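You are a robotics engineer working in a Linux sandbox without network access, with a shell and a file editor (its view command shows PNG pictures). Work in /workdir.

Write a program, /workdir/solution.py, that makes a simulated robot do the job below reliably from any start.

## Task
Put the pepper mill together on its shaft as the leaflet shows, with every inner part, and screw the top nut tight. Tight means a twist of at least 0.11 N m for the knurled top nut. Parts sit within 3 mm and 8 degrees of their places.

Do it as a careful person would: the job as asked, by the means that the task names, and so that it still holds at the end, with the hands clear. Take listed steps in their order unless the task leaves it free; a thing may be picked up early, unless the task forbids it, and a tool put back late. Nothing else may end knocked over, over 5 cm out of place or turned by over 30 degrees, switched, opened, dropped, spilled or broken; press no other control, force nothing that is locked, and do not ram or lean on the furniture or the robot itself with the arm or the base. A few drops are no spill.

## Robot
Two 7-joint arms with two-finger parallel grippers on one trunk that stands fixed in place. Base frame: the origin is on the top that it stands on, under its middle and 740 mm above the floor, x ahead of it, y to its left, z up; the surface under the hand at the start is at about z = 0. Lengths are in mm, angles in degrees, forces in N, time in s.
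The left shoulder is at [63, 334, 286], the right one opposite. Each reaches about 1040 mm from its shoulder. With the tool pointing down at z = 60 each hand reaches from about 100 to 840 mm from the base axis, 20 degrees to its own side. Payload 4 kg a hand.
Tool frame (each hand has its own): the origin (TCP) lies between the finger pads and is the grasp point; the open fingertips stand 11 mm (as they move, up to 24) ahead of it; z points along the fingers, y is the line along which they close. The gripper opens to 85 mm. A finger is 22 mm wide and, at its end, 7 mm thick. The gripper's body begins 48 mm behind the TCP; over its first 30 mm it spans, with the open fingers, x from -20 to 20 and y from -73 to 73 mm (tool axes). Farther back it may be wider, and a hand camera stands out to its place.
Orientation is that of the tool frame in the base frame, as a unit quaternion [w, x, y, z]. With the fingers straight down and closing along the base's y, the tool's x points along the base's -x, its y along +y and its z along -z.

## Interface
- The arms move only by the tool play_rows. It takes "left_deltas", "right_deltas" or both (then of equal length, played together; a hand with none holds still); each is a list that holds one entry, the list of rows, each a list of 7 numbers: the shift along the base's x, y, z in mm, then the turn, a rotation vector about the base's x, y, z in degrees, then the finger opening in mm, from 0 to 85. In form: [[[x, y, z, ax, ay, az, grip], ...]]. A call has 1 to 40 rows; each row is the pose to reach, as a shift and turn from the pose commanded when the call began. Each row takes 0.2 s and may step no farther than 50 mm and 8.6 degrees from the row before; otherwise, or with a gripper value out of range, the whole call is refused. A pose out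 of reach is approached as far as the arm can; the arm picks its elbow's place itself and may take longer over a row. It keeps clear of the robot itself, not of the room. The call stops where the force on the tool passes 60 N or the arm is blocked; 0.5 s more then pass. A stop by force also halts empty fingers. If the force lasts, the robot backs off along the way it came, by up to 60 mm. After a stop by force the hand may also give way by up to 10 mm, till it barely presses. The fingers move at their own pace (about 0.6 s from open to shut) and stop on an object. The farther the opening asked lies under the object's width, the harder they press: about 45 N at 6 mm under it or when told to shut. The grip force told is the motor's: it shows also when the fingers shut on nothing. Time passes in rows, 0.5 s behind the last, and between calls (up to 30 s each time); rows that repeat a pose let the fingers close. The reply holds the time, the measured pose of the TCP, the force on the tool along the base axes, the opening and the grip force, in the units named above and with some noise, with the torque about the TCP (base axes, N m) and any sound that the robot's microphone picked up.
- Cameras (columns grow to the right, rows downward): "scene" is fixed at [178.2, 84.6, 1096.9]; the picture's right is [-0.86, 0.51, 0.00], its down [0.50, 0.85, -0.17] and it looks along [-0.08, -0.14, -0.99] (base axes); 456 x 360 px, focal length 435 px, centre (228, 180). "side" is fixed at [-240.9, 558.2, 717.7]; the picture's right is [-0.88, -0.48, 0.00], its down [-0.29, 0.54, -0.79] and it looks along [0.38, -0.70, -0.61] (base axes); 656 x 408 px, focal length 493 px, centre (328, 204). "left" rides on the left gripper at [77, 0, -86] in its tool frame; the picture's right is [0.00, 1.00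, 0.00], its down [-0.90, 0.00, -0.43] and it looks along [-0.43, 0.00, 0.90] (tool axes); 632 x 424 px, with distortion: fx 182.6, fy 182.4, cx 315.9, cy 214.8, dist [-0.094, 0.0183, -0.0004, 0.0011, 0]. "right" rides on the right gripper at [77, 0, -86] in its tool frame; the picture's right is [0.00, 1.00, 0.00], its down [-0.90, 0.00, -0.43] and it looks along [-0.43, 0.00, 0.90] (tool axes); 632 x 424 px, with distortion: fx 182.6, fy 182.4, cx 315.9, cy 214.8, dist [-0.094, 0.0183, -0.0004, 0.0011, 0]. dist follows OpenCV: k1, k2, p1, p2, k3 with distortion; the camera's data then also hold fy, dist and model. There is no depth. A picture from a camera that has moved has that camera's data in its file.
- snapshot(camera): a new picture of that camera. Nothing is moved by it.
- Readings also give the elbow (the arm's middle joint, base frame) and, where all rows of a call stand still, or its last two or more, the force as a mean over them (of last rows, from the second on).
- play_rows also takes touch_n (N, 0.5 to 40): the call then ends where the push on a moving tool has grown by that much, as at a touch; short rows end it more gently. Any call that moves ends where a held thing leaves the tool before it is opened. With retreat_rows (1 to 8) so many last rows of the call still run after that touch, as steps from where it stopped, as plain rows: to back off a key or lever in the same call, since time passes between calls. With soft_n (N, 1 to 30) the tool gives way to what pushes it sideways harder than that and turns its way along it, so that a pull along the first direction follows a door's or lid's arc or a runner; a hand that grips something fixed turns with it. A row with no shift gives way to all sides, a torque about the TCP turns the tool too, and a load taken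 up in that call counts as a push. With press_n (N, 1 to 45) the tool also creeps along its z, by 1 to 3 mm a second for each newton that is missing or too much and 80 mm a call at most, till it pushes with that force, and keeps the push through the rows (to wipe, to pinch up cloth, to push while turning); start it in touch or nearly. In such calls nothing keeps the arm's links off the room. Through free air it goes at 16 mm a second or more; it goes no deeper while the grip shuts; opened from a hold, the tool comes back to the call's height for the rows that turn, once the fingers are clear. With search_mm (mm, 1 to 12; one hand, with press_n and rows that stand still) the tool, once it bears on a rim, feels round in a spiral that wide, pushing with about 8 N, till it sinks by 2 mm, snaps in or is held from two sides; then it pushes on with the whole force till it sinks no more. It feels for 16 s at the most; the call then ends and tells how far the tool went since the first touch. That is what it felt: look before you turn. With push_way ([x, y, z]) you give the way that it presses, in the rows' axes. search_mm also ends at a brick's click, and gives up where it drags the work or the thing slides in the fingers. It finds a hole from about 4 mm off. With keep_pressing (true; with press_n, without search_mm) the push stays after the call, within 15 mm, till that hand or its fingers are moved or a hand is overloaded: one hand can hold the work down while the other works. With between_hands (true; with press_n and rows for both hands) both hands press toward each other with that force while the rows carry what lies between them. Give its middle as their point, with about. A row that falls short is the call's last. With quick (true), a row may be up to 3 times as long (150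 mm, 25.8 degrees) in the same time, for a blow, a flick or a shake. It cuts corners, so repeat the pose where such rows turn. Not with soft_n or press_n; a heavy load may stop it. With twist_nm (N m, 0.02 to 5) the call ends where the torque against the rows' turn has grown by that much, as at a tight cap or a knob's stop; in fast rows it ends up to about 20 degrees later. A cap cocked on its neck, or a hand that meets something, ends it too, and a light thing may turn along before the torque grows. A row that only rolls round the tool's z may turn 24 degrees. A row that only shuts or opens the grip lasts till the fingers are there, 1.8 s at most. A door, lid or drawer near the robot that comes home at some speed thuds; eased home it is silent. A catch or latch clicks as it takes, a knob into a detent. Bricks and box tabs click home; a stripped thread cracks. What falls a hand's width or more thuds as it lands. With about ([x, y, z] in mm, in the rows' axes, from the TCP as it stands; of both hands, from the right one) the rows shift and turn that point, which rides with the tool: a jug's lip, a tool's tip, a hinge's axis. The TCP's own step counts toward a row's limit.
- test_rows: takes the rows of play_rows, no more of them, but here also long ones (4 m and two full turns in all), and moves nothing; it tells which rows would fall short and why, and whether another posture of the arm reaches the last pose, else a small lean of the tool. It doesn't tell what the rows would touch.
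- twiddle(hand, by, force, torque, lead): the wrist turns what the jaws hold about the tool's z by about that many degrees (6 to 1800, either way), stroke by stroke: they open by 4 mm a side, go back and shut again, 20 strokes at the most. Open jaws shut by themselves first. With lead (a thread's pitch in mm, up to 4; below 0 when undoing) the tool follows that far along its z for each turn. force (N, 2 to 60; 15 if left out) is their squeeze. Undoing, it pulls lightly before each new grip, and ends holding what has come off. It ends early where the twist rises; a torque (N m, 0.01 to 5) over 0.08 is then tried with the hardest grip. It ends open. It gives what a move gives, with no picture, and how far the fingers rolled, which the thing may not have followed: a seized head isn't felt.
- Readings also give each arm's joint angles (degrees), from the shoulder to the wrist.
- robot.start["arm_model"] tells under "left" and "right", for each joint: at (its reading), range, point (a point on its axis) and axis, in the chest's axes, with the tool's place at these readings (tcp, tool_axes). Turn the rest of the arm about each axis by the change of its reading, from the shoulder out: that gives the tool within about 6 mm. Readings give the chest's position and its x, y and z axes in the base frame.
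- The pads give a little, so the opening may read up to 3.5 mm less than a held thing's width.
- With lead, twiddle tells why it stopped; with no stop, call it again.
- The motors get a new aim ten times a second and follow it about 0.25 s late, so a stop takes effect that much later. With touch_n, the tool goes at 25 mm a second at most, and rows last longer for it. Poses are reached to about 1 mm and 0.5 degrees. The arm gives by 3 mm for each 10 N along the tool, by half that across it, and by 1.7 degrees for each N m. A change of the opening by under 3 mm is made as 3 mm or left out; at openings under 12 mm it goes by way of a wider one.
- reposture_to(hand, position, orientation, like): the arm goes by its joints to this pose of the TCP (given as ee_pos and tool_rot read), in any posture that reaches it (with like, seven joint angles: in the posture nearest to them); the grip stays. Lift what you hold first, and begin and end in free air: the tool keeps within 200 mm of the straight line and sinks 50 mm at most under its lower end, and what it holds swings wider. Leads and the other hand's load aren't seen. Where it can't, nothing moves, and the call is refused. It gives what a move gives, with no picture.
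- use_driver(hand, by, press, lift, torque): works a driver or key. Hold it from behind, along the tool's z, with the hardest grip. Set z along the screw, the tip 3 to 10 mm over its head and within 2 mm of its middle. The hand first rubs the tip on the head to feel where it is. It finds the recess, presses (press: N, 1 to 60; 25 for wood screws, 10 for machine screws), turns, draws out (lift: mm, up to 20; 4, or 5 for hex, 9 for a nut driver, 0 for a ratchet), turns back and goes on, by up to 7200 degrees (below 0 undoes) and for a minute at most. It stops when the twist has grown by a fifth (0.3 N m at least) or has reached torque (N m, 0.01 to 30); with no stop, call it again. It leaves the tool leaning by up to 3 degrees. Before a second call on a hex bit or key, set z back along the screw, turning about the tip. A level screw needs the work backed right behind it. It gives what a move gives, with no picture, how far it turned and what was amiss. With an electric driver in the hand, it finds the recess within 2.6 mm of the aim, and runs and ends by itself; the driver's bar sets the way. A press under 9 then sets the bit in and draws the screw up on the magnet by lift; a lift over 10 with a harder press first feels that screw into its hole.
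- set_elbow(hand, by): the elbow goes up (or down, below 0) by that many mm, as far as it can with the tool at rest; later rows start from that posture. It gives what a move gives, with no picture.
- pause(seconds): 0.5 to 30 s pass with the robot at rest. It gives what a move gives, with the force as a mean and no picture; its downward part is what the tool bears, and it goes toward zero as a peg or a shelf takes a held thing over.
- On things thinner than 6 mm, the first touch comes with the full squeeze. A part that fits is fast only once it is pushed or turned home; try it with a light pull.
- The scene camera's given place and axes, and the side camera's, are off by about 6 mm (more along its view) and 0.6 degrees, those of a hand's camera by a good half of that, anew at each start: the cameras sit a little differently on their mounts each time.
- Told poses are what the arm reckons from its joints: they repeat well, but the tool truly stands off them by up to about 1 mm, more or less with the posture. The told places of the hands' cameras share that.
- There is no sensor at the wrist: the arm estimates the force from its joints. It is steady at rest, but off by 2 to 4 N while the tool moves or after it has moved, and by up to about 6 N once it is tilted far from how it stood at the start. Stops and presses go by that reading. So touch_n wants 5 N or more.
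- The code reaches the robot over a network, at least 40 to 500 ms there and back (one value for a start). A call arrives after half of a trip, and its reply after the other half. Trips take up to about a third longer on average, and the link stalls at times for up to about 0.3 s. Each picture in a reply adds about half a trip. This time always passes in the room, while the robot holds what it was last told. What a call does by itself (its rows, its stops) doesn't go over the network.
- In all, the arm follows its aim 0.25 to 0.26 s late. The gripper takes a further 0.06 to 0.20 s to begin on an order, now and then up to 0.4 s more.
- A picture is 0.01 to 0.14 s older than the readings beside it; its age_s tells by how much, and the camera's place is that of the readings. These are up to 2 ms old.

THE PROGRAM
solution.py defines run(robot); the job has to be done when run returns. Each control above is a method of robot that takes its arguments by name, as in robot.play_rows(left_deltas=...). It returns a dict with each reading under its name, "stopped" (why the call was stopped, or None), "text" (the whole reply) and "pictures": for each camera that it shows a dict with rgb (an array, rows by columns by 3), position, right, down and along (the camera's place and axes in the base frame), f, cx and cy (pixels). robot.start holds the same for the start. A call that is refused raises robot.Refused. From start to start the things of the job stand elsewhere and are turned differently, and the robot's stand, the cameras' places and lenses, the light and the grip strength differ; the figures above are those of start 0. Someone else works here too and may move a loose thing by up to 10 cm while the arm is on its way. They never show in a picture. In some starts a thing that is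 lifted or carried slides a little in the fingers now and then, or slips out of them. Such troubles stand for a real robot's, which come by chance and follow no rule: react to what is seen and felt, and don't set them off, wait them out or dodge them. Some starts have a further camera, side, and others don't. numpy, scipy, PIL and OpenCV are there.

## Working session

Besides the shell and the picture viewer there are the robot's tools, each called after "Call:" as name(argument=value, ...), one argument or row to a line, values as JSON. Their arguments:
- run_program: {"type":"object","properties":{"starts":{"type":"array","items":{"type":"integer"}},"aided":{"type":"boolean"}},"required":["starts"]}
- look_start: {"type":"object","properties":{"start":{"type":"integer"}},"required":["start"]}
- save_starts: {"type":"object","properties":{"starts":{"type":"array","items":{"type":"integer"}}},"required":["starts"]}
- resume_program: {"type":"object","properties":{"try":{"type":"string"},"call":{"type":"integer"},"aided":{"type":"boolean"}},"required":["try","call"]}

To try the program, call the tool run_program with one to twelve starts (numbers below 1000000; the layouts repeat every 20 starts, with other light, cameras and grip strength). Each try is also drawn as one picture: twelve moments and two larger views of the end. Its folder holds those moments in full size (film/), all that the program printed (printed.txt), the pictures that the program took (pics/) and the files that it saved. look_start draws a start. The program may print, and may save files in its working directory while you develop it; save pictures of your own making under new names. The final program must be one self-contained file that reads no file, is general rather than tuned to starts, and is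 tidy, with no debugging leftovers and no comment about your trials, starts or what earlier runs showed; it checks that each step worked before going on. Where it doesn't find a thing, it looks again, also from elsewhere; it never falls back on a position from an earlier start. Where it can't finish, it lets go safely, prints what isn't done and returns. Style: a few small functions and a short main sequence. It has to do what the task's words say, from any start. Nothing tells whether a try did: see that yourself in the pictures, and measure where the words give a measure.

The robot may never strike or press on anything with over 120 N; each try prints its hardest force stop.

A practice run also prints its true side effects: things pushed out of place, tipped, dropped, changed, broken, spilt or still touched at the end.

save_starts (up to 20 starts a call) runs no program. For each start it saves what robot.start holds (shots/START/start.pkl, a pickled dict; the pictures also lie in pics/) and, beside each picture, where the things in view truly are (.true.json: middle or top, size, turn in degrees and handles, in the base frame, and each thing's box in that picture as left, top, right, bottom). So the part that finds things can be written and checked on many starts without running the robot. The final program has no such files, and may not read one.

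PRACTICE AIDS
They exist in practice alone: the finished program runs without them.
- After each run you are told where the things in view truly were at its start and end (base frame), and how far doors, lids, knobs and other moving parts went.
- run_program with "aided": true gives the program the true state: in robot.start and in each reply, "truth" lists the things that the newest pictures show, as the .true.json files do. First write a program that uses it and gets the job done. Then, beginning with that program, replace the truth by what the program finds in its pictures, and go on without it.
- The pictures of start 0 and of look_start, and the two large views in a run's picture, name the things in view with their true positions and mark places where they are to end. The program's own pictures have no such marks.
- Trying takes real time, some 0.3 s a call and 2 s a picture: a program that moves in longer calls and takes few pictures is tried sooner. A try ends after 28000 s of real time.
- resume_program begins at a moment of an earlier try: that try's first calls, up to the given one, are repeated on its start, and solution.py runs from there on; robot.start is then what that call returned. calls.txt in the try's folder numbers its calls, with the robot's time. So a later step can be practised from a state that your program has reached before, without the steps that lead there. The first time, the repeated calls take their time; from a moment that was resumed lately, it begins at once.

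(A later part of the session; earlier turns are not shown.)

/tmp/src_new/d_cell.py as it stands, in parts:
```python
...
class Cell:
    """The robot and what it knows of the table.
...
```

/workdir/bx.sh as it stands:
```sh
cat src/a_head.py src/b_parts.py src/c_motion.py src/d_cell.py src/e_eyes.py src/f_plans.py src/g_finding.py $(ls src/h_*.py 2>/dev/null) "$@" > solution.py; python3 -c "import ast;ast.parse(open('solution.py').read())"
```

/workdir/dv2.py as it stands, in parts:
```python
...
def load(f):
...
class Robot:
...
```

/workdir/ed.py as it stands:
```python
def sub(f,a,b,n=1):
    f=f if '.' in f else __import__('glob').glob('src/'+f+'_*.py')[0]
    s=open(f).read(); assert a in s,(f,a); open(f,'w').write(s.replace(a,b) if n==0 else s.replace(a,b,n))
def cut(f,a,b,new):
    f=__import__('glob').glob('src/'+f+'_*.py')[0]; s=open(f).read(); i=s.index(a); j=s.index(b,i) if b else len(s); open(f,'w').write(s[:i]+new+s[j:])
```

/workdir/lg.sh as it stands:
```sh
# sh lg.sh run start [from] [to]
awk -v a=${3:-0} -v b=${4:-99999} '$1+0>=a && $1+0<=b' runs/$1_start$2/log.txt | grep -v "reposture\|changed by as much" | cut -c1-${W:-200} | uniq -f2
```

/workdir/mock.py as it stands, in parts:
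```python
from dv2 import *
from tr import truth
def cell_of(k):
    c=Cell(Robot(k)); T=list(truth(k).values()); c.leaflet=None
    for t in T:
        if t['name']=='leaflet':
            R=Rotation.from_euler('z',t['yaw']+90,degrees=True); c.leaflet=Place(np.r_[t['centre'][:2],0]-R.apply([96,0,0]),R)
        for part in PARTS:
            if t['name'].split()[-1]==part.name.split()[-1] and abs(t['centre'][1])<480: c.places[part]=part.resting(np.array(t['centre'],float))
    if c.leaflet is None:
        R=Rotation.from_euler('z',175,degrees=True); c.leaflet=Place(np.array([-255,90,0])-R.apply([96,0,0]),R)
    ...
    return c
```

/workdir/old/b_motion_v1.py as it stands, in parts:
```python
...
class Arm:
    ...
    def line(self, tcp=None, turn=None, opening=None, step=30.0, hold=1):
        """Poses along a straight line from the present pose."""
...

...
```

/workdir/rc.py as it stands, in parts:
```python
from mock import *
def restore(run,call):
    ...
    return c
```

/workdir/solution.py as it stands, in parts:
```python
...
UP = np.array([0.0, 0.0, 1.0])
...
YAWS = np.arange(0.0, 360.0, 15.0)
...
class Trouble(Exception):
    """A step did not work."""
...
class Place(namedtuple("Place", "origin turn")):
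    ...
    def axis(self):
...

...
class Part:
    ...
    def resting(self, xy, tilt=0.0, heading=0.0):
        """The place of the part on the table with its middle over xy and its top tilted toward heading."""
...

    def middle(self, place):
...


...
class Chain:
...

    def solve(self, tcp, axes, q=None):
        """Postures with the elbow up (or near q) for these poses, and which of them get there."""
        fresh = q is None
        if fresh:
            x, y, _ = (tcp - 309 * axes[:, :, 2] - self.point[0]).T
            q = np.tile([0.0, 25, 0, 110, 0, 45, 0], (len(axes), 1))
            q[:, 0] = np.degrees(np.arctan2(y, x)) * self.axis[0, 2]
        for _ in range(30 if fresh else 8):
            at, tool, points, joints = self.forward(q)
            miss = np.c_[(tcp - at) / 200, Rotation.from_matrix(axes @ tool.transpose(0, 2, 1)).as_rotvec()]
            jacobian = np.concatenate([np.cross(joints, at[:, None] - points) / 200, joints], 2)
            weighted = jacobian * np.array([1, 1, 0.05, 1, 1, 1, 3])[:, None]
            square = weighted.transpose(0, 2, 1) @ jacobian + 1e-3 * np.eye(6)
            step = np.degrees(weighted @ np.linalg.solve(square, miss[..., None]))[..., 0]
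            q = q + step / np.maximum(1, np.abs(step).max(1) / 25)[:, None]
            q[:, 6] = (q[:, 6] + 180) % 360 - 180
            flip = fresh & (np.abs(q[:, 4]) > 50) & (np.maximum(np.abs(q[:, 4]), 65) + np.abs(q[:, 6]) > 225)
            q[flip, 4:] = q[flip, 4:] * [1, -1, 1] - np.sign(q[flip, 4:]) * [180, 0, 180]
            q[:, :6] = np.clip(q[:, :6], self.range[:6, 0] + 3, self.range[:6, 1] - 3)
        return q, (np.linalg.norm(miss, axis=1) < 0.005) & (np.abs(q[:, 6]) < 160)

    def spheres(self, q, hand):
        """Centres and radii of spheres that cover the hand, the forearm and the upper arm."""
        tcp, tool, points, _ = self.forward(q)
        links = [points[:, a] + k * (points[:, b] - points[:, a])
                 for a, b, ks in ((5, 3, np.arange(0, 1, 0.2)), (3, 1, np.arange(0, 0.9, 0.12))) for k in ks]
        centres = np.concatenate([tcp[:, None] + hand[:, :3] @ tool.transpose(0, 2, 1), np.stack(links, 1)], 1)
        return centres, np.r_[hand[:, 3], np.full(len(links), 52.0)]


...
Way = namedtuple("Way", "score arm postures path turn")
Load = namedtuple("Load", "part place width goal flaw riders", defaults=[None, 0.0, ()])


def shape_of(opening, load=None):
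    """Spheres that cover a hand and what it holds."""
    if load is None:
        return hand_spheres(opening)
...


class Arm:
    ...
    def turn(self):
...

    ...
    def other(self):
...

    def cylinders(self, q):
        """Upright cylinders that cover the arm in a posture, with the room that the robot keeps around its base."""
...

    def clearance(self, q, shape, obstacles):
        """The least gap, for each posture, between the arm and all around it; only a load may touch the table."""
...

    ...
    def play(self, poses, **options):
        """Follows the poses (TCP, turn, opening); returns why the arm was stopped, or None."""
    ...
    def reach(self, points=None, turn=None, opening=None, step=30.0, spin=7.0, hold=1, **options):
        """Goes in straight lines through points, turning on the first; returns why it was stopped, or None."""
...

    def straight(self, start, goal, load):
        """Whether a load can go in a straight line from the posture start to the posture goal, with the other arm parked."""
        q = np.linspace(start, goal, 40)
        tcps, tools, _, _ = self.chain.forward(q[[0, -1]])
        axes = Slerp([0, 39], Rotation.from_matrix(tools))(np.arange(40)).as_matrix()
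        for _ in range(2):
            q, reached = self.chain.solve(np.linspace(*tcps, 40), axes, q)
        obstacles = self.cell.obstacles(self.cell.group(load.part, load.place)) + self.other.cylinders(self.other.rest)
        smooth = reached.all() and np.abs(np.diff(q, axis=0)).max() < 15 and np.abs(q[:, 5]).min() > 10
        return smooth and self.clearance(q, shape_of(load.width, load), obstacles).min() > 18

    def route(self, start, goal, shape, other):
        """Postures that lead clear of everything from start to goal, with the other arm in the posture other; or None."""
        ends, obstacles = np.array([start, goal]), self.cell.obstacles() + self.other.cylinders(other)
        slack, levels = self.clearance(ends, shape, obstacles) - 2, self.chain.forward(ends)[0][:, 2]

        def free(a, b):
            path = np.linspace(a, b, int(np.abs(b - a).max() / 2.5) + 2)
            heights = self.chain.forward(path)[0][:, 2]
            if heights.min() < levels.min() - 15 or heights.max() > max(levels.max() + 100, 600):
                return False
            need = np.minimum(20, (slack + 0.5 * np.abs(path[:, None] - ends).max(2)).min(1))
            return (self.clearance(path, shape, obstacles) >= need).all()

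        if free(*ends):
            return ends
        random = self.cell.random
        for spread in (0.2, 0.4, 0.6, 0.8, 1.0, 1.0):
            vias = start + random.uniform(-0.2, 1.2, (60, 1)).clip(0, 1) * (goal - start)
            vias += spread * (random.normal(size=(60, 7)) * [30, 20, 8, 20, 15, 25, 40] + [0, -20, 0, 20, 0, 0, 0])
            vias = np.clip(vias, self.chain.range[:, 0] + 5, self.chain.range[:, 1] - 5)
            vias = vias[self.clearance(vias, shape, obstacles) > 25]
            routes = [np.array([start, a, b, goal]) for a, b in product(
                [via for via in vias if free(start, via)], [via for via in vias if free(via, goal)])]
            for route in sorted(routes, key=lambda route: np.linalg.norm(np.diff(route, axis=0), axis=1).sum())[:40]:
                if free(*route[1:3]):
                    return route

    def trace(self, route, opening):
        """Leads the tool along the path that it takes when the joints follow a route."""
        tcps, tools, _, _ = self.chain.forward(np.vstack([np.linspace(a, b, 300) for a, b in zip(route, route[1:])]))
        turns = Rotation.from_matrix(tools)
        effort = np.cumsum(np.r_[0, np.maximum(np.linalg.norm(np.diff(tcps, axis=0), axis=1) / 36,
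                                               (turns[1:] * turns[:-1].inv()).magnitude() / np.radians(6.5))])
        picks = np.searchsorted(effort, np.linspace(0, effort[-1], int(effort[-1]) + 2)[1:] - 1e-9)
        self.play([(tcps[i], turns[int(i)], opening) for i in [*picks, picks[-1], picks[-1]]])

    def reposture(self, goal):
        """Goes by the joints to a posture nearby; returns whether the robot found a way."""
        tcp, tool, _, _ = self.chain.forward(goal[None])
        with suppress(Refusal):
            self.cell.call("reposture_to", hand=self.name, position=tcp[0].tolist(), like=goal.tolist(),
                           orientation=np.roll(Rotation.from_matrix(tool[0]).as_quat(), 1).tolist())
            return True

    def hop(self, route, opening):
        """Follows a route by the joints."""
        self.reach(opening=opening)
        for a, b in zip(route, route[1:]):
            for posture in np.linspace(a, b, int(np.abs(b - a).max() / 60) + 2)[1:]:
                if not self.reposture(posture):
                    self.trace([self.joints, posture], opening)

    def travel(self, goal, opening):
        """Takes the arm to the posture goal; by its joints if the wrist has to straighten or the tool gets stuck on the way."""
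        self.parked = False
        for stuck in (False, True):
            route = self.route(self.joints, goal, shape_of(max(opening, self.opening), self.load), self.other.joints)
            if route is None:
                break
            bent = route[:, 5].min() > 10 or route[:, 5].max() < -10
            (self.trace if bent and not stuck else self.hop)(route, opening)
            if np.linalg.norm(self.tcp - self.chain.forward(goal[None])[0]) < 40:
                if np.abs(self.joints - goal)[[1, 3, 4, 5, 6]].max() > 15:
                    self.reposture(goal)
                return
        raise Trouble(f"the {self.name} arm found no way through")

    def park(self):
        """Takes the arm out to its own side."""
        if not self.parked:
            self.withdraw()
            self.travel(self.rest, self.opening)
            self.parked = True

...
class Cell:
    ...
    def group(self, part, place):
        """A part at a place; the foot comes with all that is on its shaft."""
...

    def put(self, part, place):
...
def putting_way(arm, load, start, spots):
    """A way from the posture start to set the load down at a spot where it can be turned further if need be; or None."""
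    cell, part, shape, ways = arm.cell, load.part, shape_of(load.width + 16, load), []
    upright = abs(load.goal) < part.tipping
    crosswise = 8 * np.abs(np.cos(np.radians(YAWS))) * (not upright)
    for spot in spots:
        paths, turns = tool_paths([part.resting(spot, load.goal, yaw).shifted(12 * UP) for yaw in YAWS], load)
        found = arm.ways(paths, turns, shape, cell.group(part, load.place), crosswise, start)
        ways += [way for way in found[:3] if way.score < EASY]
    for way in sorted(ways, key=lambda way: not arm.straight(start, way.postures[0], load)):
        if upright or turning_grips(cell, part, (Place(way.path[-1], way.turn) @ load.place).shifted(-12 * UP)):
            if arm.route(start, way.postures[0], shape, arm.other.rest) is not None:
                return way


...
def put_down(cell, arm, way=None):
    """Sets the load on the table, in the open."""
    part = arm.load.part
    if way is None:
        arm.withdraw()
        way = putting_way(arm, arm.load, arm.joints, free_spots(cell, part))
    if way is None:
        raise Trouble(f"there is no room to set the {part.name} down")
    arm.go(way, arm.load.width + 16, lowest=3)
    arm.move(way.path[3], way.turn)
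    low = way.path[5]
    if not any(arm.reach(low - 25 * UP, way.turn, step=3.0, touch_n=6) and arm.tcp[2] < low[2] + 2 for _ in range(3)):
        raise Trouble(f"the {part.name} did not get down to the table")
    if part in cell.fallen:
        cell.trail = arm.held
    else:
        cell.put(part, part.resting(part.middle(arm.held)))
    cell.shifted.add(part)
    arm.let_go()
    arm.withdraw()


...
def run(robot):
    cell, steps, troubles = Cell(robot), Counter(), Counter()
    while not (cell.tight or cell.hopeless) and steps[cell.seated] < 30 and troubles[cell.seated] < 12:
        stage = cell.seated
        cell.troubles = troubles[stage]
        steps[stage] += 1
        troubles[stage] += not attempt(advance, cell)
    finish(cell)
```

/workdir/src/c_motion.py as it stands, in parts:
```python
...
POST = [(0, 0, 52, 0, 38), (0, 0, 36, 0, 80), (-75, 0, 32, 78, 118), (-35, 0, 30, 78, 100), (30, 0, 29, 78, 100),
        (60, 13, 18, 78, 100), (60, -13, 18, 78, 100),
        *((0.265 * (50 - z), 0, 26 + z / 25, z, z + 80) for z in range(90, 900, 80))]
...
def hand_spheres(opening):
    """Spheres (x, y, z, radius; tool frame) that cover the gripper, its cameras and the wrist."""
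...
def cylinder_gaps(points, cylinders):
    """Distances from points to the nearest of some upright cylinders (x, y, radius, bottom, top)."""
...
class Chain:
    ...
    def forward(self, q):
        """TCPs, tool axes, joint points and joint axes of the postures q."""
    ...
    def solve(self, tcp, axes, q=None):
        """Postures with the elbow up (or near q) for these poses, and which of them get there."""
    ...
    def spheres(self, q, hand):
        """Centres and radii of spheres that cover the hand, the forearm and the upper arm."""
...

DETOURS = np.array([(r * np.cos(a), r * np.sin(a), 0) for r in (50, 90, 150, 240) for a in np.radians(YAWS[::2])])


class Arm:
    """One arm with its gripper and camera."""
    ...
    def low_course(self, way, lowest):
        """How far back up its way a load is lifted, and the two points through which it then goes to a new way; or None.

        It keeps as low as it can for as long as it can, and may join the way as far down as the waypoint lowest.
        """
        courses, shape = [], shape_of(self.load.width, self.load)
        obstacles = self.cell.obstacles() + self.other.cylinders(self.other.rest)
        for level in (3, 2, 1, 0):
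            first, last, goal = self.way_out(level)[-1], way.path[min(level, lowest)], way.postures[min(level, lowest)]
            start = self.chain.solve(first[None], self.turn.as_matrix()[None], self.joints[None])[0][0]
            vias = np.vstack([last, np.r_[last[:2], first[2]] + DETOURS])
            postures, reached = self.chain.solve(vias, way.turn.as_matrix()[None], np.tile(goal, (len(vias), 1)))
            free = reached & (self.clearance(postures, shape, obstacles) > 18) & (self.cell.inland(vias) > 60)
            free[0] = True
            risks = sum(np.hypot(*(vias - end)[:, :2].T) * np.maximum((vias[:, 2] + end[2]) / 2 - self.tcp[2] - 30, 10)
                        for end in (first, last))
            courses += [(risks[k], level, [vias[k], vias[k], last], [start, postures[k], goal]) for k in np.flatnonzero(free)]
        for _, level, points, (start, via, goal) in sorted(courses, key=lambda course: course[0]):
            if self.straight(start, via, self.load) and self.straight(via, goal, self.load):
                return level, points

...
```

```bash
cd /workdir && sh bx.sh && cat > el2.py <<'E'
from dv2 import *
c=Cell(Robot(1)); R=pickle.load(open('el.pkl','rb')); out=[]
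for r in R:
    a=c.arms[r[1]<0]; q=np.array(r[2:9]); 
    tcp,tool,pts,_=a.chain.forward(q[None])
    q0=q.copy(); q0[0]+= 0
    m=np.array(r[9:16]); 
    if not r[16]: continue
    _,_,pm,_=a.chain.forward(m[None])
    dev=np.linalg.norm(pm[0,3]-pts[0,3])
    g=[]
    for p in (m,q):
        cen,rad=a.chain.spheres(p[None],hand_spheres(40)); g.append((cylinder_gaps(cen,POST)-rad)[0][-13:].min())
    out.append((dev,*g,r[-1],pts[0,3,2],pm[0,3,2],q[1],q[2],q[4],q[5]))
A=np.array(out)
for lo,hi in ((-99,20),(20,40),(40,60),(60,100),(100,150),(150,999)):
    k=(A[:,1]>lo)&(A[:,1]<=hi)
    if k.any(): print('model pole gap',lo,hi,k.sum(),'elbow dev pct',np.percentile(A[k,0],[50,90,99,100]).round(),'real gap min',A[k,2].min().round(),'elbow z min',A[k,4].min().round())
for lo,hi in ((-1,5),(5,20),(20,35),(35,50),(50,90)):
    k=(A[:,3]>lo)&(A[:,3]<=hi)
    if k.any(): print('lean',lo,hi,k.sum(),'elbow dev pct',np.percentile(A[k,0],[50,90,99,100]).round(),'elbow z min',A[k,4].min().round())
for i in np.argsort(-A[:,0])[:20]: print(A[i].round())
E
python3 el2.py; sh lg.sh 054 62 500 640
```

```text
model pole gap -99 20 9 elbow dev pct [12. 29. 54. 57.] real gap min 9.0 elbow z min 510.0
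model pole gap 20 40 23 elbow dev pct [13. 53. 68. 69.] real gap min 19.0 elbow z min 550.0
model pole gap 40 60 32 elbow dev pct [10. 57. 80. 83.] real gap min 29.0 elbow z min 482.0
model pole gap 60 100 99 elbow dev pct [ 24.  82. 108. 139.] real gap min 50.0 elbow z min 480.0
model pole gap 100 150 418 elbow dev pct [ 19.  63. 109. 121.] real gap min 18.0 elbow z min 429.0
model pole gap 150 999 2313 elbow dev pct [ 14.  55.  95. 243.] real gap min 100.0 elbow z min 348.0
lean -1 5 2243 elbow dev pct [ 12.  49.  82. 243.] elbow z min 429.0
lean 5 20 60 elbow dev pct [23. 55. 76. 79.] elbow z min 445.0
lean 20 35 465 elbow dev pct [ 32.  88. 122. 146.] elbow z min 429.0
lean 35 50 82 elbow dev pct [ 14.  58. 104. 139.] elbow z min 348.0
lean 50 90 44 elbow dev pct [11. 28. 64. 75.] elbow z min 464.0
[243. 153. 154.   0. 639. 684. -32. -40. -22.  69.]
[146. 262. 209.  30. 601. 631.  41.  42. -76.  59.]
[139.  83.  83.  45. 615. 597.  38.  10.  39. -40.]
[139. 197. 243.   0. 537. 591.  54. -55.  42.  82.]
[137. 195. 241.   0. 537. 591.  54. -57.  43.  86.]
[137. 257. 196.  30. 605. 631.  40.  40. -70.  58.]
[136. 193. 241.   0. 534. 587.  55. -55.  42.  83.]
[127. 216. 139.  30. 577. 598.  46.  33. -76.  55.]
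[126. 227. 151.  30. 561. 584.  49.  33. -62.  61.]
[124. 241. 164.  30. 605. 626.  40.  36. -74.  56.]
[121. 116. 116.  30. 579. 605.  46. -32.  13.  35.]
[121. 112.  18.   0. 608. 634.  39.  45. -30.  64.]
[113. 123. 123.  30. 581. 605.  46. -30.  12.  35.]
[113. 124. 124.  30. 581. 605.  46. -30.  11.  36.]
[113. 215. 140.  30. 573. 591.  46.  30. -56.  58.]
[113. 204. 204.  30. 575. 597.  47. -29.  61.  55.]
[111. 235. 171.  30. 580. 596.  45.  28. -80.  51.]
[109. 142. 142.  30. 597. 619.  43. -31.  11.  38.]
[108. 143. 143.  30. 597. 618.  43. -30.  11.  38.]
[108. 272. 254.  30. 620. 637.  37.  35. -47.  67.]
 537.2 c215 examine nut [131.7 -67.2  10.5] tilt 90 -> (array([127.5, -63.3,  10.5]), 90, -46) q 3.48 [nut true [125. -59.  11.] z-2 tilt 90 yaw 44]
 537.2 c215 found [('nut', 90, '[nut true [125. -59.  11.] z-2 tilt 90 yaw 44]')]
 537.2 c215 SEEN nut 90 -46 [nut true [125. -59.  11.] z-2 tilt 90 yaw 44]
 537.2 c215 take nut left score 21 lean 0 at [121.3 -56.8  10.5] tilt 90 -> put -30 flaw 0.1
 557.0 c220   follow nut moved [-1.3  1.5] err [ 1.2 -2.8] q 2.12
 559.5 c222   follow nut moved [ 0.6 -0.1] err [ 1.8 -3. ] q 1.75
 568.7 c228   grasp 21 reads 20.8 36.0 True
 568.7 c228   carry from level 3
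 575.1 c230   > play_rows ['the left upper arm leant on something, up to 63 N', 'hardest press of base, trunk or arm so far: 61 N', 'stops so far: 1', 'stopped in row 18 (left hand): the arm was block
 575.1 c230 TROUBLE in put_down : stopped in row 18 (left hand): the arm was blocked (upper arm on something outside); the commanded pose is now the measured one
 575.1 c230 RESULT nut turns 6 time 413 believed False [nut true [125. -59.  11.] z-2 tilt 90 yaw 44 old]
 575.1 c230 TIP head 90
 575.1 c230 take head left score 38 lean 30 at [269.3 374.4   0. ] tilt 0 -> put 90 flaw 0.4
 575.1 c230   carry from level 2
 582.4 c232 TROUBLE in approach : the top nut slipped out of the fingers
 582.4 c232 T the top nut slipped out of the fingers
 582.4 c232 search ['top nut'] [217.  278.2  88. ]
```

```bash
cd /workdir && ls runs/ | tail -12; ls runs/054_start62 | head -30; ls runs/055* 2>/dev/null; grep -n "" runs/054_start62/calls.txt | sed -n 1,3p; python3 - <<'E'
import pickle,glob
for f in sorted(glob.glob('runs/054_start62/v05[5-9]*.pkl')):
    d=pickle.load(open(f,'rb')); print(f,d['camera'],d['state']['left_joint angles'],d['state']['left_ee_pos'])
for f in glob.glob('runs/05[5-9]*/state.pkl'):
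    s=pickle.load(open(f,'rb')); print(f,s['left_joint angles'],s['left_ee_pos'],s['left_tool_rot'])
E
```

```text
053_start119
053_start46
053_start72
053_start88
054_start110
054_start114
054_start41
054_start62
054_start67
054_start85
055_start62
056_start114
calls.txt
film
film.png
log.txt
pics
printed.txt
solution.py
v0011_survey.pkl
v0023_sweep.pkl
v0030_sweep.pkl
v0036_sweep.pkl
v0046_sweep.pkl
v0054_sweep.pkl
v0060_sweep.pkl
v0071_sweep.pkl
v0083_sweep.pkl
v0087_sweep.pkl
v0097_sweep.pkl
v0105_sweep.pkl
v0107_sweep.pkl
v0133_approach.pkl
v0135_approach.pkl
v0164_search.pkl
v0166_search.pkl
v0182_examine.pkl
v0190_examine.pkl
v0203_approach.pkl
v0205_approach.pkl
v0230_search.pkl
v0232_search.pkl
calls.txt
film
film.png
pics
printed.txt
solution.py
state.pkl
1:1 1.4 s play_rows
2:2 3.3 s play_rows
3:3 7.2 s play_rows
runs/054_start62/v0557_approach.pkl left [56.4, 21.4, -32.3, 102.0, 13.1, 60.6, -47.4] [126.5, -62.9, 214.9]
runs/054_start62/v0559_approach.pkl left [63.2, 34.7, -24.1, 113.8, 23.2, 36.2, -56.6] [125.6, -60.9, 71.5]
runs/055_start62/state.pkl [18.7, 85.8, -80.8, 92.5, 36.9, 63.3, 58.5] [116.9, -113.0, 77.9] [-0.416, -0.214, 0.882, 0.05]
runs/056_start114/state.pkl [27.4, -4.3, 1.7, 130.4, 14.7, -4.8, -63.1] [494.8, 112.3, 358.7] [0.303, 0.856, 0.167, 0.384]
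```

```bash
cd /workdir && cat > t.py <<'E'
from rc import *
c=restore('054_start62',215); a=c.arms[0]
q=np.array([63.2, 34.7, -24.1, 113.8, 23.2, 36.2, -56.6]); e=np.array([18.7, 85.8, -80.8, 92.5, 36.9, 63.3, 58.5])
print(a.chain.range)
tcp,tool,pts,_=a.chain.forward(np.array([q,e])); print(tcp,pts[:,3],pts[:,5], tool[:,:,2])
m,ok=a.chain.solve(tcp,tool); print(m.round(),ok)
axes=Slerp([0,19],Rotation.from_matrix(tool))(np.arange(20)).as_matrix(); line=np.linspace(*tcp,20)
qq=m[:1]
for k in range(20):
    qq,ok=a.chain.solve(line[k:k+1],axes[k:k+1],qq); cen,rad=a.chain.spheres(qq,hand_spheres(21)); g=(cylinder_gaps(cen,POST)-rad)[0]
    print(qq.round(),ok,g[:-13].min().round(),g[-13:].min().round())
print(c.leaflet)
E
python3 t.py
```

```text
Traceback (most recent call last):
  File "/workdir/t.py", line 2, in <module>
    c=restore('054_start62',215); a=c.arms[0]
  File "/workdir/rc.py", line 3, in restore
    CK=pickle.load(open(f'runs/{run}/ck.pkl','rb')); D=CK[max(c for c in CK if c<=call)]
                   ~~~~^^^^^^^^^^^^^^^^^^^^^^^^^^^
FileNotFoundError: [Errno 2] No such file or directory: 'runs/054_start62/ck.pkl'
```

```bash
cd /workdir && sed -i "s/c=restore('054_start62',215)/c=Cell(Robot(1))/; /c.leaflet/d" t.py && python3 t.py
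```

```text
[[-175.  175.]
 [-126.  126.]
 [-175.  175.]
 [   2.  145.]
 [-175.  175.]
 [-117.  117.]
 [-175.  175.]]
[[ 125.74  -61.     71.16]
 [ 116.57 -112.96   77.44]] [[172.27 120.77 632.96]
 [460.39 205.81 322.64]] [[125.86 -61.14 380.66]
 [350.7  -85.53 277.99]] [[ 0.    0.   -1.  ]
 [-0.76 -0.09 -0.65]]
[[ 81.  32.   0. 114.  -0.  34. -34.]
 [ 53.  53.  -3.  94. -44.  68. 127.]] [ True  True]
[[ 81.  32.   0. 114.  -0.  34. -34.]] [ True] 44.0 108.0
[[ 79.  31.   0. 116.  -4.  30. -24.]] [ True] 43.0 114.0
[[ 77.  31.  -0. 118.  -9.  28. -13.]] [ True] 43.0 120.0
[[ 75.  30.  -1. 119. -15.  26.  -0.]] [ True] 42.0 128.0
[[ 72.  30.  -1. 120. -23.  25.  14.]] [ True] 41.0 137.0
[[ 70.  31.  -2. 121. -30.  25.  28.]] [ True] 40.0 148.0
[[ 67.  31.  -2. 121. -37.  25.  42.]] [ True] 40.0 159.0
[[ 65.  32.  -3. 121. -43.  27.  54.]] [ True] 39.0 172.0
[[ 62.  33.  -3. 120. -47.  29.  66.]] [ True] 39.0 185.0
[[ 60.  34.  -3. 119. -50.  32.  75.]] [ True] 40.0 198.0
[[ 58.  36.  -4. 118. -52.  35.  83.]] [ True] 40.0 211.0
[[ 57.  37.  -4. 117. -52.  38.  91.]] [ True] 42.0 220.0
[[ 55.  39.  -4. 115. -52.  42.  97.]] [ True] 43.0 222.0
[[ 54.  41.  -4. 112. -51.  46. 102.]] [ True] 45.0 223.0
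[[ 53.  43.  -4. 110. -50.  49. 107.]] [ True] 48.0 224.0
[[ 53.  45.  -4. 107. -49.  53. 111.]] [ True] 51.0 224.0
[[ 52.  47.  -4. 104. -47.  57. 115.]] [ True] 55.0 224.0
[[ 52.  49.  -4. 101. -46.  60. 119.]] [ True] 59.0 224.0
[[ 52.  51.  -4.  98. -44.  64. 123.]] [ True] 63.0 223.0
[[ 52.  53.  -4.  94. -43.  68. 126.]] [ True] 66.0 220.0
```

```bash
cd /workdir && cat > t.py <<'E'
from rc import *
c=Cell(Robot(1)); a=c.arms[0]; ch=a.chain
def sim(q,e,W,n=100,k0=0,home=None):
    tcp,tool,pts,_=ch.forward(np.array([q,e]))
    axes=Slerp([0,n-1],Rotation.from_matrix(tool))(np.arange(n)).as_matrix(); line=np.linspace(*tcp,n); q=q[None].copy()
    for k in range(n):
        for it in range(2):
            at,t,points,joints=ch.forward(q)
            miss=np.c_[(line[k]-at)/1000,Rotation.from_matrix(axes[k:k+1]@t.transpose(0,2,1)).as_rotvec()]
            J=np.concatenate([np.cross(joints,at[:,None]-points)/1000,joints],2)[0].T
            P=np.diag(W)@J.T@np.linalg.inv(J@np.diag(W)@J.T+1e-6*np.eye(6))
            q=q+np.degrees(P@miss[0])
    return q[0]
q=np.array([63.2, 34.7, -24.1, 113.8, 23.2, 36.2, -56.6]); e=np.array([18.7, 85.8, -80.8, 92.5, 36.9, 63.3, 58.5])
print(sim(q,e,np.ones(7)).round(), e)
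print(sim(q,e,np.array([1,1,1,1,.3,.3,.3])).round(), e)
E
python3 t.py
```

```text
[ 19.  86. -81.  92.  37.  63.  58.] [ 18.7  85.8 -80.8  92.5  36.9  63.3  58.5]
[ 19.  96. -94.  92.  51.  73.  47.] [ 18.7  85.8 -80.8  92.5  36.9  63.3  58.5]
```

```bash
cd /workdir; cat runs/05[124]*/calls.txt runs/043*/calls.txt | awk '{$1="";$2="";$3="";print}' | sort | uniq -c; sed -n 404,414p runs/054_start114/calls.txt; awk '$2=="c405"||$2=="c406"||$2=="c407"||$2=="c408"||$2=="c409"||$2=="c410"||$2=="c411"||$2=="c412"||$2=="c413"||$2=="c414"||$2=="c415"||$2=="c416"' runs/054_start114/log.txt | cut -c1-250; grep -l -i "refus" runs/*/log.txt runs/*/printed.txt | head -20
```

```text
  13197    play_rows
    998    reposture_to
   3144    snapshot
     80    twiddle
404 1090.8 s play_rows
405 1092.3 s play_rows
406 1094.3 s play_rows
407 1096.5 s play_rows
408 1101.0 s play_rows
409 1102.7 s play_rows
410 1107.0 s play_rows
411 1108.6 s reposture_to
412 1111.0 s play_rows
413 1116.6 s play_rows
414 1119.6 s reposture_to
1096.5 c409   grasp 21 reads 21.6 41.5 True
1096.5 c409   carry from level 0
1101.0 c410   carry by route
1108.6 c414   > reposture_to []
1111.0 c416   > play_rows ['stops so far: 1, the hardest at 72 N', 'stopped in row 4 (left hand): the force on the tool passed its limit at 72 N (the readings are from after the stop)']
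runs/021_start23/log.txt
runs/024_start1/log.txt
runs/002_start1/printed.txt
runs/018_start12/printed.txt
runs/021_start23/printed.txt
runs/024_start1/printed.txt
```

```bash
cd /workdir && for d in runs/03[4-9]* runs/04* runs/05[0-4]*; do [ -f $d/log.txt ] || continue; c=$(grep END $d/log.txt | awk '{print substr($2,2)}'); n=$(wc -l < $d/calls.txt); [ -n "$c" ] && echo -n "${d#runs/}:$((c+1-n)) "; done; echo; cat runs/021_start23/printed.txt runs/018_start12/printed.txt | grep -i refus | cut -c1-400 | head -5; cat fake.py | head -70
```

```text
034_start40:0 034_start43:0 034_start44:1 034_start45:0 034_start46:0 034_start50:1 034_start53:0 034_start58:0 035_start41:0 035_start42:0 035_start47:0 035_start48:0 035_start52:0 035_start55:0 035_start56:0 035_start64:0 036_start43:0 036_start44:0 036_start49:0 036_start50:0 036_start53:0 036_start55:0 037_start44:0 037_start61:0 037_start63:0 037_start66:0 037_start68:0 037_start72:0 037_start76:0 037_start78:0 038_start68:-387 040_start81:0 040_start82:1 040_start87:0 040_start89:1 040_start90:0 040_start91:0 041_start81:-358 042_start92:0 042_start93:0 042_start94:0 042_start95:0 042_start96:0 042_start97:0 042_start98:0 042_start99:0 044_start103:0 044_start109:0 045_start103:-383 046_start103:-383 049_start103:-383 050_start103:-383 
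Refused: row 1 steps farther than a row can; nothing moved
    raise Refusal(f"{control} was refused: {refusal}") from refusal
<run_path>.Refusal: play_rows was refused: row 1 steps farther than a row can; nothing moved
TROUBLE body reposture_to was refused: it found no way there; nothing moved
# runs solution.py against a kinematic stand-in for a few dozen calls
import pickle,runpy,os,sys,numpy as np
from scipy.spatial.transform import Rotation
S=pickle.load(open('shots/1/start.pkl','rb')); src=os.path.abspath('solution.py'); os.makedirs('/tmp/fk',exist_ok=True); os.chdir('/tmp/fk'); G=runpy.run_path(src)
class Robot:
    class Refused(Exception): pass
    start=S; n=0
    def __init__(s): s.s=dict(S,text='',stopped=None); s.ch={h:G['Chain'](S['arm_model'][h],S['chest position']) for h in('left','right')}
    def out(s):
        s.n+=1; s.s['t']+=1
        if s.n>int(sys.argv[1]): print('smoke ok'); os._exit(0)
        return dict(s.s)
    def set(s,h,q):
        t,R,_,_=s.ch[h].forward(q); s.s.update({h+'_ee_pos':t[0],h+'_tool_rot':np.roll(Rotation.from_matrix(R[0]).as_quat(),1),h+'_joint angles':q[0]})
    def play_rows(s,**k):
        h='left' if 'left_deltas' in k else 'right'; q=np.array([s.s[h+'_joint angles']],float); t,R,_,_=s.ch[h].forward(q)
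        for r in k[h+'_deltas'][0]: q=s.ch[h].solve(t+r[:3],Rotation.from_rotvec(r[3:6],degrees=True).as_matrix()@R,q)[0]
        s.set(h,q); return s.out()
    def reposture_to(s,hand,like,**k): s.set(hand,np.array([like])); return s.out()
    def snapshot(s,camera): return s.out()
G['run'](Robot())bash: runs/039_start81/calls.txt: No such file or directory
bash: runs/039_start82/calls.txt: No such file or directory
bash: runs/039_start87/calls.txt: No such file or directory
bash: runs/039_start89/calls.txt: No such file or directory
bash: runs/039_start90/calls.txt: No such file or directory
bash: runs/039_start91/calls.txt: No such file or directory
```

```bash
cd /workdir && cat lc.py; cat mock.py; cp -r src old/src_ctx9
```

```text
from mock import *
from multiprocessing import Pool
def one(k):
    c=cell_of(k); out=[]
    if not workable(c,c.mill):
        s=free_spots(c,FOOT)[0]; c.put(FOOT,FOOT.resting(s))
    for p in PARTS[1:]:
        while c.places[p].origin[0]>-390:
            g=next_grip(c); a=g.way.arm; part=g.load.part; pl=c.places[part]
            c.state[a.name+'_joint angles']=g.way.postures[-1]; c.state[a.name+'_ee_pos']=g.way.path[-1]; c.state[a.name+'_tool_rot']=np.roll(g.way.turn.as_quat(),1)
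            a.came=(g.way,50); c.forget(part); a.load=g.load
            if part is NUT and not g.onward:
                t=g.way.turn*clockwise(90); c.state[a.name+'_tool_rot']=np.roll(t.as_quat(),1); c.state[a.name+'_joint angles']=g.way.postures[-1]+[0,0,0,0,0,0,90*a.side]
            way,low=(g.onward,3) if g.onward else (fitting_ways(a,a.load,c.mill,STROKE if p.square or p is NUT else 0)[0],0)
            def area(P): P=np.array(P); return (np.hypot(*np.diff(P,axis=0)[:,:2].T)*((P[1:,2]+P[:-1,2])/2-a.tcp[2])).sum()/1000
            old=None
            for level in (3,2,1,0):
                f=a.way_out(level)[-1]; st=a.chain.solve(f[None],a.turn.as_matrix()[None],a.joints[None])[0][0]
                if a.straight(st,way.postures[min(level,low)],a.load): old=(level,area([f,way.path[min(level,low)]])); break
            t0=time.process_time(); n=a.low_course(way,low); dt=time.process_time()-t0
            new=n and (n[0],area([a.way_out(n[0])[-1],*n[1]]),np.hypot(*(n[1][0]-n[1][2])[:2]))
            out.append((k,part.name.split()[-1]+('*' if g.onward else ''),old,new,dt,np.hypot(*(way.path[0]-a.tcp)[:2]),(np.abs(way.postures[0]-a.joints).round(),'q6',a.joints[5].round(),way.postures[0][5].round(),'gap',a.clearance(np.array([g.way.postures[3],way.postures[low]]),shape_of(a.load.width,a.load),c.obstacles(c.carried)+a.other.cylinders(a.other.rest)).round())))
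            a.load=a.came=None; c.state[a.name+'_joint angles']=a.rest
            if not g.onward: break
            c.put(part,part.resting(part.middle(Place(way.path[-1],way.turn)@g.load.place))); c.shifted.add(part)
        c.stack_up(p)
    return out
if __name__=='__main__':
    R=[r for o in Pool(2).map(one,range(20),1) for r in o]
    print(len(R),'old levels',Counter(r[2] and r[2][0] for r in R),'new',Counter(r[3] and r[3][0] for r in R))
    A=lambda r,i: r[i][1] if r[i] else r[5]*0.25
    print('area old %.1f new %.1f'%tuple(np.mean([A(r,i) for r in R]) for i in (2,3)),'cpu',np.percentile([r[4] for r in R],[50,90,100]),'via r',Counter(round(r[3][2]) for r in R if r[3]))
    for r in R:
        if not r[3] or r[3][0]<2: print(r[0],r[1],r[2] and r[2][0],r[3] and r[3][0],'dist %.0f'%r[5],*r[6])
from dv2 import *
from tr import truth
def cell_of(k):
    c=Cell(Robot(k)); T=list(truth(k).values()); c.leaflet=None
    for t in T:
        if t['name']=='leaflet':
            R=Rotation.from_euler('z',t['yaw']+90,degrees=True); c.leaflet=Place(np.r_[t['centre'][:2],0]-R.apply([96,0,0]),R)
        for part in PARTS:
            if t['name'].split()[-1]==part.name.split()[-1] and abs(t['centre'][1])<480: c.places[part]=part.resting(np.array(t['centre'],float))
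    if c.leaflet is None:
        R=Rotation.from_euler('z',175,degrees=True); c.leaflet=Place(np.array([-255,90,0])-R.apply([96,0,0]),R)
    for p in PARTS: c.places.setdefault(p,p.resting([-400,-400.]))
    c.edges=np.array([[1.,0,-300],[-1,0,-450]] if k%20==16 else [[1.,0,-700],[-1,0,-50]])
    for a in c.arms: c.state[a.name+'_joint angles']=a.rest
    return c
```

```bash
cd /workdir && cat > t.py <<'E'
from ed import *
cut('c','    def solve(self','    def spheres(self','''    def correction(self, q, tcp, axes, weights=np.ones(7)):
        """Turns of the joints that bring the postures q nearer to these poses, and how far they are off them."""
        at, tool, points, joints = self.forward(q)
        miss = np.c_[(tcp - at) / 200, Rotation.from_matrix(axes @ tool.transpose(0, 2, 1)).as_rotvec()]
        jacobian = np.concatenate([np.cross(joints, at[:, None] - points) / 200, joints], 2)
        weighted = jacobian * weights[:, None]
        square = weighted.transpose(0, 2, 1) @ jacobian + 1e-3 * np.eye(6)
        return np.degrees(weighted @ np.linalg.solve(square, miss[..., None]))[..., 0], np.linalg.norm(miss, axis=1)

    def solve(self, tcp, axes, q=None):
        """Postures with the elbow up (or near q) for these poses, and which of them get there."""
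        fresh = q is None
        if fresh:
            x, y, _ = (tcp - 309 * axes[:, :, 2] - self.point[0]).T
            q = np.tile([0.0, 25, 0, 110, 0, 45, 0], (len(axes), 1))
            q[:, 0] = np.degrees(np.arctan2(y, x)) * self.axis[0, 2]
        for _ in range(30 if fresh else 8):
            step, miss = self.correction(q, tcp, axes, np.array([1, 1, 0.05, 1, 1, 1, 3]))
            q = q + step / np.maximum(1, np.abs(step).max(1) / 25)[:, None]
            q[:, 6] = (q[:, 6] + 180) % 360 - 180
            flip = fresh & (np.abs(q[:, 4]) > 50) & (np.maximum(np.abs(q[:, 4]), 65) + np.abs(q[:, 6]) > 225)
            q[flip, 4:] = q[flip, 4:] * [1, -1, 1] - np.sign(q[flip, 4:]) * [180, 0, 180]
            q[:, :6] = np.clip(q[:, :6], self.range[:6, 0] + 3, self.range[:6, 1] - 3)
        return q, (miss < 0.005) & (np.abs(q[:, 6]) < 160)

    def follow(self, start, tcps, turns):
        """The postures that the robot picks from start on for a row of close poses: it turns its joints as little as it can."""
        postures = [start[None]]
        for tcp, axes in zip(tcps[1:], turns.as_matrix()[1:]):
            postures.append(postures[-1] + self.correction(postures[-1], tcp, axes[None])[0])
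        return np.vstack(postures)

''')
cut('c','    def straight(self','    def route(self','''    def lead(self, start, goal, tcps, turns, shape, obstacles, least):
        """The posture that leading the tool through close poses ends in; None unless it keeps clear and gets near goal."""
        q = self.chain.follow(start, tcps, turns)
        within = (q > self.chain.range[:, 0] + 1) & (q < self.chain.range[:, 1] - 1)
        smooth = np.abs(np.diff(q, axis=0)).max() < 20 and np.abs(q[:, 5]).min() > 10
        if within.all() and smooth and np.abs(q[-1] - goal)[TELLING].max() < 50:
            gaps = self.clearance(q, shape, obstacles)
            need = np.min([gaps[k] - 2 + 0.15 * np.linalg.norm(tcps - tcps[k], axis=1) for k in (0, -1)], axis=0)
            if (gaps > need.clip(least, 18)).all():
                return q[-1]

    def straight(self, start, goals, load):
        """Whether a load can go in straight lines from the posture start to the postures goals, with the other arm parked."""
        obstacles = self.cell.obstacles(self.cell.group(load.part, load.place)) + self.other.cylinders(self.other.rest)
        for goal in goals:
            tcps, tools, _, _ = self.chain.forward(np.array([start, goal]))
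            turns = Slerp([0, 29], Rotation.from_matrix(tools))(np.arange(30))
            start = self.lead(start, goal, np.linspace(*tcps, 30), turns, shape_of(load.width, load), obstacles, 5)
            if start is None:
                return False
        return True

''')
sub('c','def route(self, start, goal, shape, other):','def route(self, start, goal, shape, other, direct=True):')
sub('c','        if free(*ends):\n','        if direct and free(*ends):\n')
cut('c','    def trace(self','    def reposture(self','''    def trace(self, route, opening):
        """Leads the tool along the path that it takes when the joints follow a route; returns whether that could be done."""
        tcps, tools, _, _ = self.chain.forward(np.vstack([np.linspace(a, b, 300) for a, b in zip(route, route[1:])]))
        turns = Rotation.from_matrix(tools)
        effort = np.cumsum(np.r_[0, np.maximum(np.linalg.norm(np.diff(tcps, axis=0), axis=1) / 36,
                                               (turns[1:] * turns[:-1].inv()).magnitude() / np.radians(6.5))])
        picks = np.searchsorted(effort, np.linspace(0, effort[-1], int(effort[-1]) + 2) - 1e-9)
        obstacles = self.cell.obstacles() + self.other.cylinders(self.other.joints)
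        if self.lead(route[0], route[-1], tcps[picks], turns[picks], shape_of(opening, self.load), obstacles, -20) is not None:
            self.play([(tcps[i], turns[int(i)], opening) for i in [*picks[1:], picks[-1], picks[-1]]])
            return True

''')
cut('c','    def hop(self','    def park(self','''    def hop(self, route, opening):
        """Follows a route by the joints, as far as the robot finds a way."""
        self.reach(opening=opening)
        for a, b in zip(route, route[1:]):
            for posture in np.linspace(a, b, int(np.abs(b - a).max() / 60) + 2)[1:]:
                if not (self.reposture(posture) or self.trace([self.joints, posture], opening)):
                    return

    def travel(self, goal, opening):
        """Takes the arm to the posture goal: by leading its tool, or else by its joints, or else by a detour."""
        self.parked, shape = False, shape_of(max(opening, self.opening), self.load)
        for failures in range(3):
            route = self.route(self.joints, goal, shape, self.other.joints, direct=failures < 2)
            if route is None:
                break
            if failures or not self.trace(route, opening):
                self.hop(route, opening)
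            tcp, tool, _, _ = self.chain.forward(goal[None])
            if np.linalg.norm(self.tcp - tcp) < 40 and np.abs(self.turn.as_matrix() - tool).max() < 0.2:
                if np.abs(self.joints - goal)[TELLING].max() > 15:
                    self.reposture(goal)
                return
        raise Trouble(f"the {self.name} arm found no way through")

''')
sub('c','''[vias[k], vias[k], last], [start, postures[k], goal]) for k in np.flatnonzero(free)]
        for _, level, points, (start, via, goal) in sorted(courses, key=lambda course: course[0]):
            if self.straight(start, via, self.load) and self.straight(via, goal, self.load):''','''[vias[k], vias[k], last], [start, postures[k], goal]) for k in np.flatnonzero(free)]
        for _, level, points, (start, *goals) in sorted(courses, key=lambda course: course[0]):
            if self.straight(start, goals, self.load):''')
sub('c','''DETOURS = np.array([(r * np.cos(a), r * np.sin(a), 0) for r in (50, 90, 150, 240) for a in np.radians(YAWS[::2])])


''','')
sub('c','''Load = namedtuple("Load", "part place width goal flaw riders", defaults=[None, 0.0, ()])
''','''Load = namedtuple("Load", "part place width goal flaw riders", defaults=[None, 0.0, ()])

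# The joints that tell postures apart (the first and the third often undo each other), and shifts that lead round things.
TELLING = [1, 3, 4, 5, 6]
DETOURS = np.array([(r * np.cos(a), r * np.sin(a), 0) for r in (50, 90, 150, 240) for a in np.radians(YAWS[::2])])
''')
sub('f','arm.straight(start, way.postures[0], load)','arm.straight(start, way.postures[:1], load)')
sub('h','''    if not any(arm.reach(low - 25 * UP, way.turn, step=3.0, touch_n=6) and arm.tcp[2] < low[2] + 2 for _ in range(3)):
        raise Trouble(f"the {part.name} did not get down to the table")
    if part in cell.fallen:
        cell.trail = arm.held
    else:
        cell.put(part, part.resting(part.middle(arm.held)))
''','''    landed = any(arm.reach(low - 25 * UP, way.turn, step=3.0, touch_n=6) and arm.tcp[2] < low[2] + 2 for _ in range(3))
    if part in cell.fallen:
        cell.trail = arm.held
    elif landed:
        cell.put(part, part.resting(part.middle(arm.held)))
    else:
        cell.fallen.add(part)
        raise Trouble(f"the {part.name} did not get down to the table")
''')
sub('h','cell.troubles = troubles[stage]\n','cell.troubles = troubles[stage] + steps[stage] // 4\n')
sub('lc.py','a.straight(st,way.postures[min(level,low)],a.load)','a.straight(st,[way.postures[min(level,low)]],a.load)')
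E
python3 t.py && sh bx.sh && awk 'length>128{print FILENAME":"FNR": "length}' solution.py; timeout 550 python3 lc.py
```

```text
251 old levels Counter({3: 134, 1: 47, 0: 37, 2: 19, None: 14}) new Counter({3: 155, 2: 50, 1: 24, 0: 19, None: 3})
area old 27.1 new 21.1 cpu [0.14 0.47 1.96] via r Counter({90: 95, 50: 63, 150: 50, 0: 26, 240: 14})
0 body* None None dist 423 [19. 55.  0. 74.  2.  6. 52.] q6 71.0 65.0 gap [47. 66.]
1 nut 0 0 dist 168 [ 13.  29.   1.  16.   1.  13. 192.] q6 52.0 65.0 gap [50. 39.]
2 cone 0 1 dist 63 [ 3. 18.  0. 24.  1. 42. 41.] q6 17.0 59.0 gap [10. 39.]
2 collar* 0 1 dist 151 [12. 39.  0. 27. 20.  5. 67.] q6 57.0 62.0 gap [36. 25.]
2 collar 0 0 dist 126 [20. 26.  0.  8.  1. 34. 21.] q6 22.0 56.0 gap [22. 35.]
2 collet 0 0 dist 113 [11. 30.  0.  3.  1. 28. 11.] q6 29.0 57.0 gap [20. 39.]
3 bush 0 0 dist 106 [ 8. 20.  0.  5.  0. 15.  8.] q6 64.0 79.0 gap [19. 37.]
3 disc 1 1 dist 145 [24. 31.  0.  5.  1. 36. 10.] q6 20.0 56.0 gap [41. 37.]
4 cone 1 1 dist 302 [53. 43.  0. 11.  0. 32. 52.] q6 24.0 56.0 gap [12. 39.]
4 spring* 1 1 dist 380 [  6.  53.   2.  67.  29.   2. 196.] q6 67.0 64.0 gap [53. 20.]
4 spring 1 1 dist 208 [32. 40.  0.  6.  1. 34. 32.] q6 23.0 57.0 gap [22. 41.]
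4 nut 1 1 dist 227 [37. 40.  0.  6.  1. 34. 38.] q6 22.0 56.0 gap [54. 39.]
5 head* 0 1 dist 381 [62. 23.  0. 21. 28. 22. 63.] q6 35.0 57.0 gap [34. 66.]
6 head 0 0 dist 146 [24. 21.  0. 17.  1. 38. 24.] q6 21.0 59.0 gap [49. 35.]
7 cone 1 1 dist 376 [11. 60.  0. 56.  0.  4. 64.] q6 52.0 56.0 gap [20. 39.]
7 head 0 0 dist 140 [ 3. 30.  0. 19.  0. 11. 27.] q6 53.0 65.0 gap [16. 35.]
8 cone* 1 1 dist 430 [46. 33.  1.  8. 76. 13. 45.] q6 40.0 53.0 gap [ 3. 20.]
8 bush 0 0 dist 107 [ 1. 26.  0. 13.  0. 13. 31.] q6 55.0 68.0 gap [16. 37.]
8 collet 0 0 dist 121 [13. 12.  0. 19.  0. 30.  2.] q6 41.0 72.0 gap [16. 39.]
8 nut* 0 1 dist 287 [ 5. 14.  0. 40. 24. 44. 36.] q6 43.0 86.0 gap [ 3. 47.]
9 head None 1 dist 311 [ 1. 52.  0. 57.  0.  5. 31.] q6 63.0 58.0 gap [15. 35.]
9 nut 1 1 dist 217 [ 14.  40.   0.  22.   1.  18. 150.] q6 38.0 56.0 gap [21. 39.]
11 cone 0 0 dist 133 [  0.  34.   1.  11.   1.  22. 119.] q6 34.0 57.0 gap [41. 39.]
11 ring 1 1 dist 82 [ 3. 31.  0.  1.  0. 32. 57.] q6 26.0 57.0 gap [16. 37.]
11 collet 1 1 dist 115 [ 5. 31.  0.  7.  1. 23. 39.] q6 34.0 58.0 gap [19. 39.]
11 nut 0 0 dist 133 [  0.  34.   0.  11.   0.  22. 134.] q6 34.0 57.0 gap [31. 39.]
12 cone 0 0 dist 105 [ 2. 27.  1. 10.  1. 17. 91.] q6 46.0 63.0 gap [ 9. 39.]
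13 nut 1 1 dist 129 [19. 29.  1.  4.  1. 33. 24.] q6 24.0 57.0 gap [46. 39.]
14 spring 0 1 dist 94 [ 4. 33.  0.  0.  0. 32. 26.] q6 25.0 57.0 gap [17. 41.]
15 cone 0 0 dist 117 [ 3. 35.  0.  5.  0. 30. 33.] q6 25.0 56.0 gap [31. 39.]
15 disc* 0 1 dist 186 [34. 23.  0.  1.  3. 18. 15.] q6 62.0 80.0 gap [20. 35.]
15 head* 0 1 dist 349 [38. 32.  2. 17. 29. 51. 45.] q6 16.0 67.0 gap [24. 52.]
16 cone* None 0 dist 277 [49. 11.  1. 46. 68. 41. 58.] q6 29.0 70.0 gap [15. 34.]
16 cone 0 0 dist 123 [  3.  34.   1.   8.   1.  26. 116.] q6 31.0 56.0 gap [28. 39.]
16 ring* None None dist 379 [39.  7.  0. 54. 22. 49. 48.] q6 29.0 79.0 gap [38. 39.]
16 disc None None dist 223 [ 44.  24.   0.  24.   2.  48. 103.] q6 8.0 56.0 gap [ 7. 37.]
16 head 1 1 dist 160 [19. 31.  0.  4.  0. 28. 40.] q6 30.0 57.0 gap [14. 35.]
16 collet* 0 0 dist 444 [23. 65.  0. 80.  3.  9. 27.] q6 65.0 57.0 gap [27. 27.]
16 collet 0 0 dist 115 [ 8. 31.  0.  5.  0. 26.  8.] q6 31.0 57.0 gap [20. 39.]
16 nut 0 0 dist 132 [ 3. 34.  1. 10.  1. 24. 19.] q6 32.0 56.0 gap [18. 39.]
17 nut 1 1 dist 69 [  7.  21.   0.  24.   0.  45. 113.] q6 12.0 57.0 gap [20. 39.]
18 ring 0 0 dist 130 [23. 26.  0. 12.  1. 38. 21.] q6 19.0 57.0 gap [33. 37.]
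18 spring 1 1 dist 88 [ 9. 19.  0.  5.  0. 24. 24.] q6 42.0 67.0 gap [22. 41.]
18 head 0 0 dist 151 [25. 27.  0.  9.  1. 36. 18.] q6 21.0 57.0 gap [41. 35.]
19 cone* 0 1 dist 163 [20. 23.  0.  1. 12. 26. 10.] q6 59.0 85.0 gap [17. 36.]
19 collet 1 1 dist 69 [ 3. 15.  0. 25.  1. 40.  2.] q6 22.0 62.0 gap [ 8. 39.]
```

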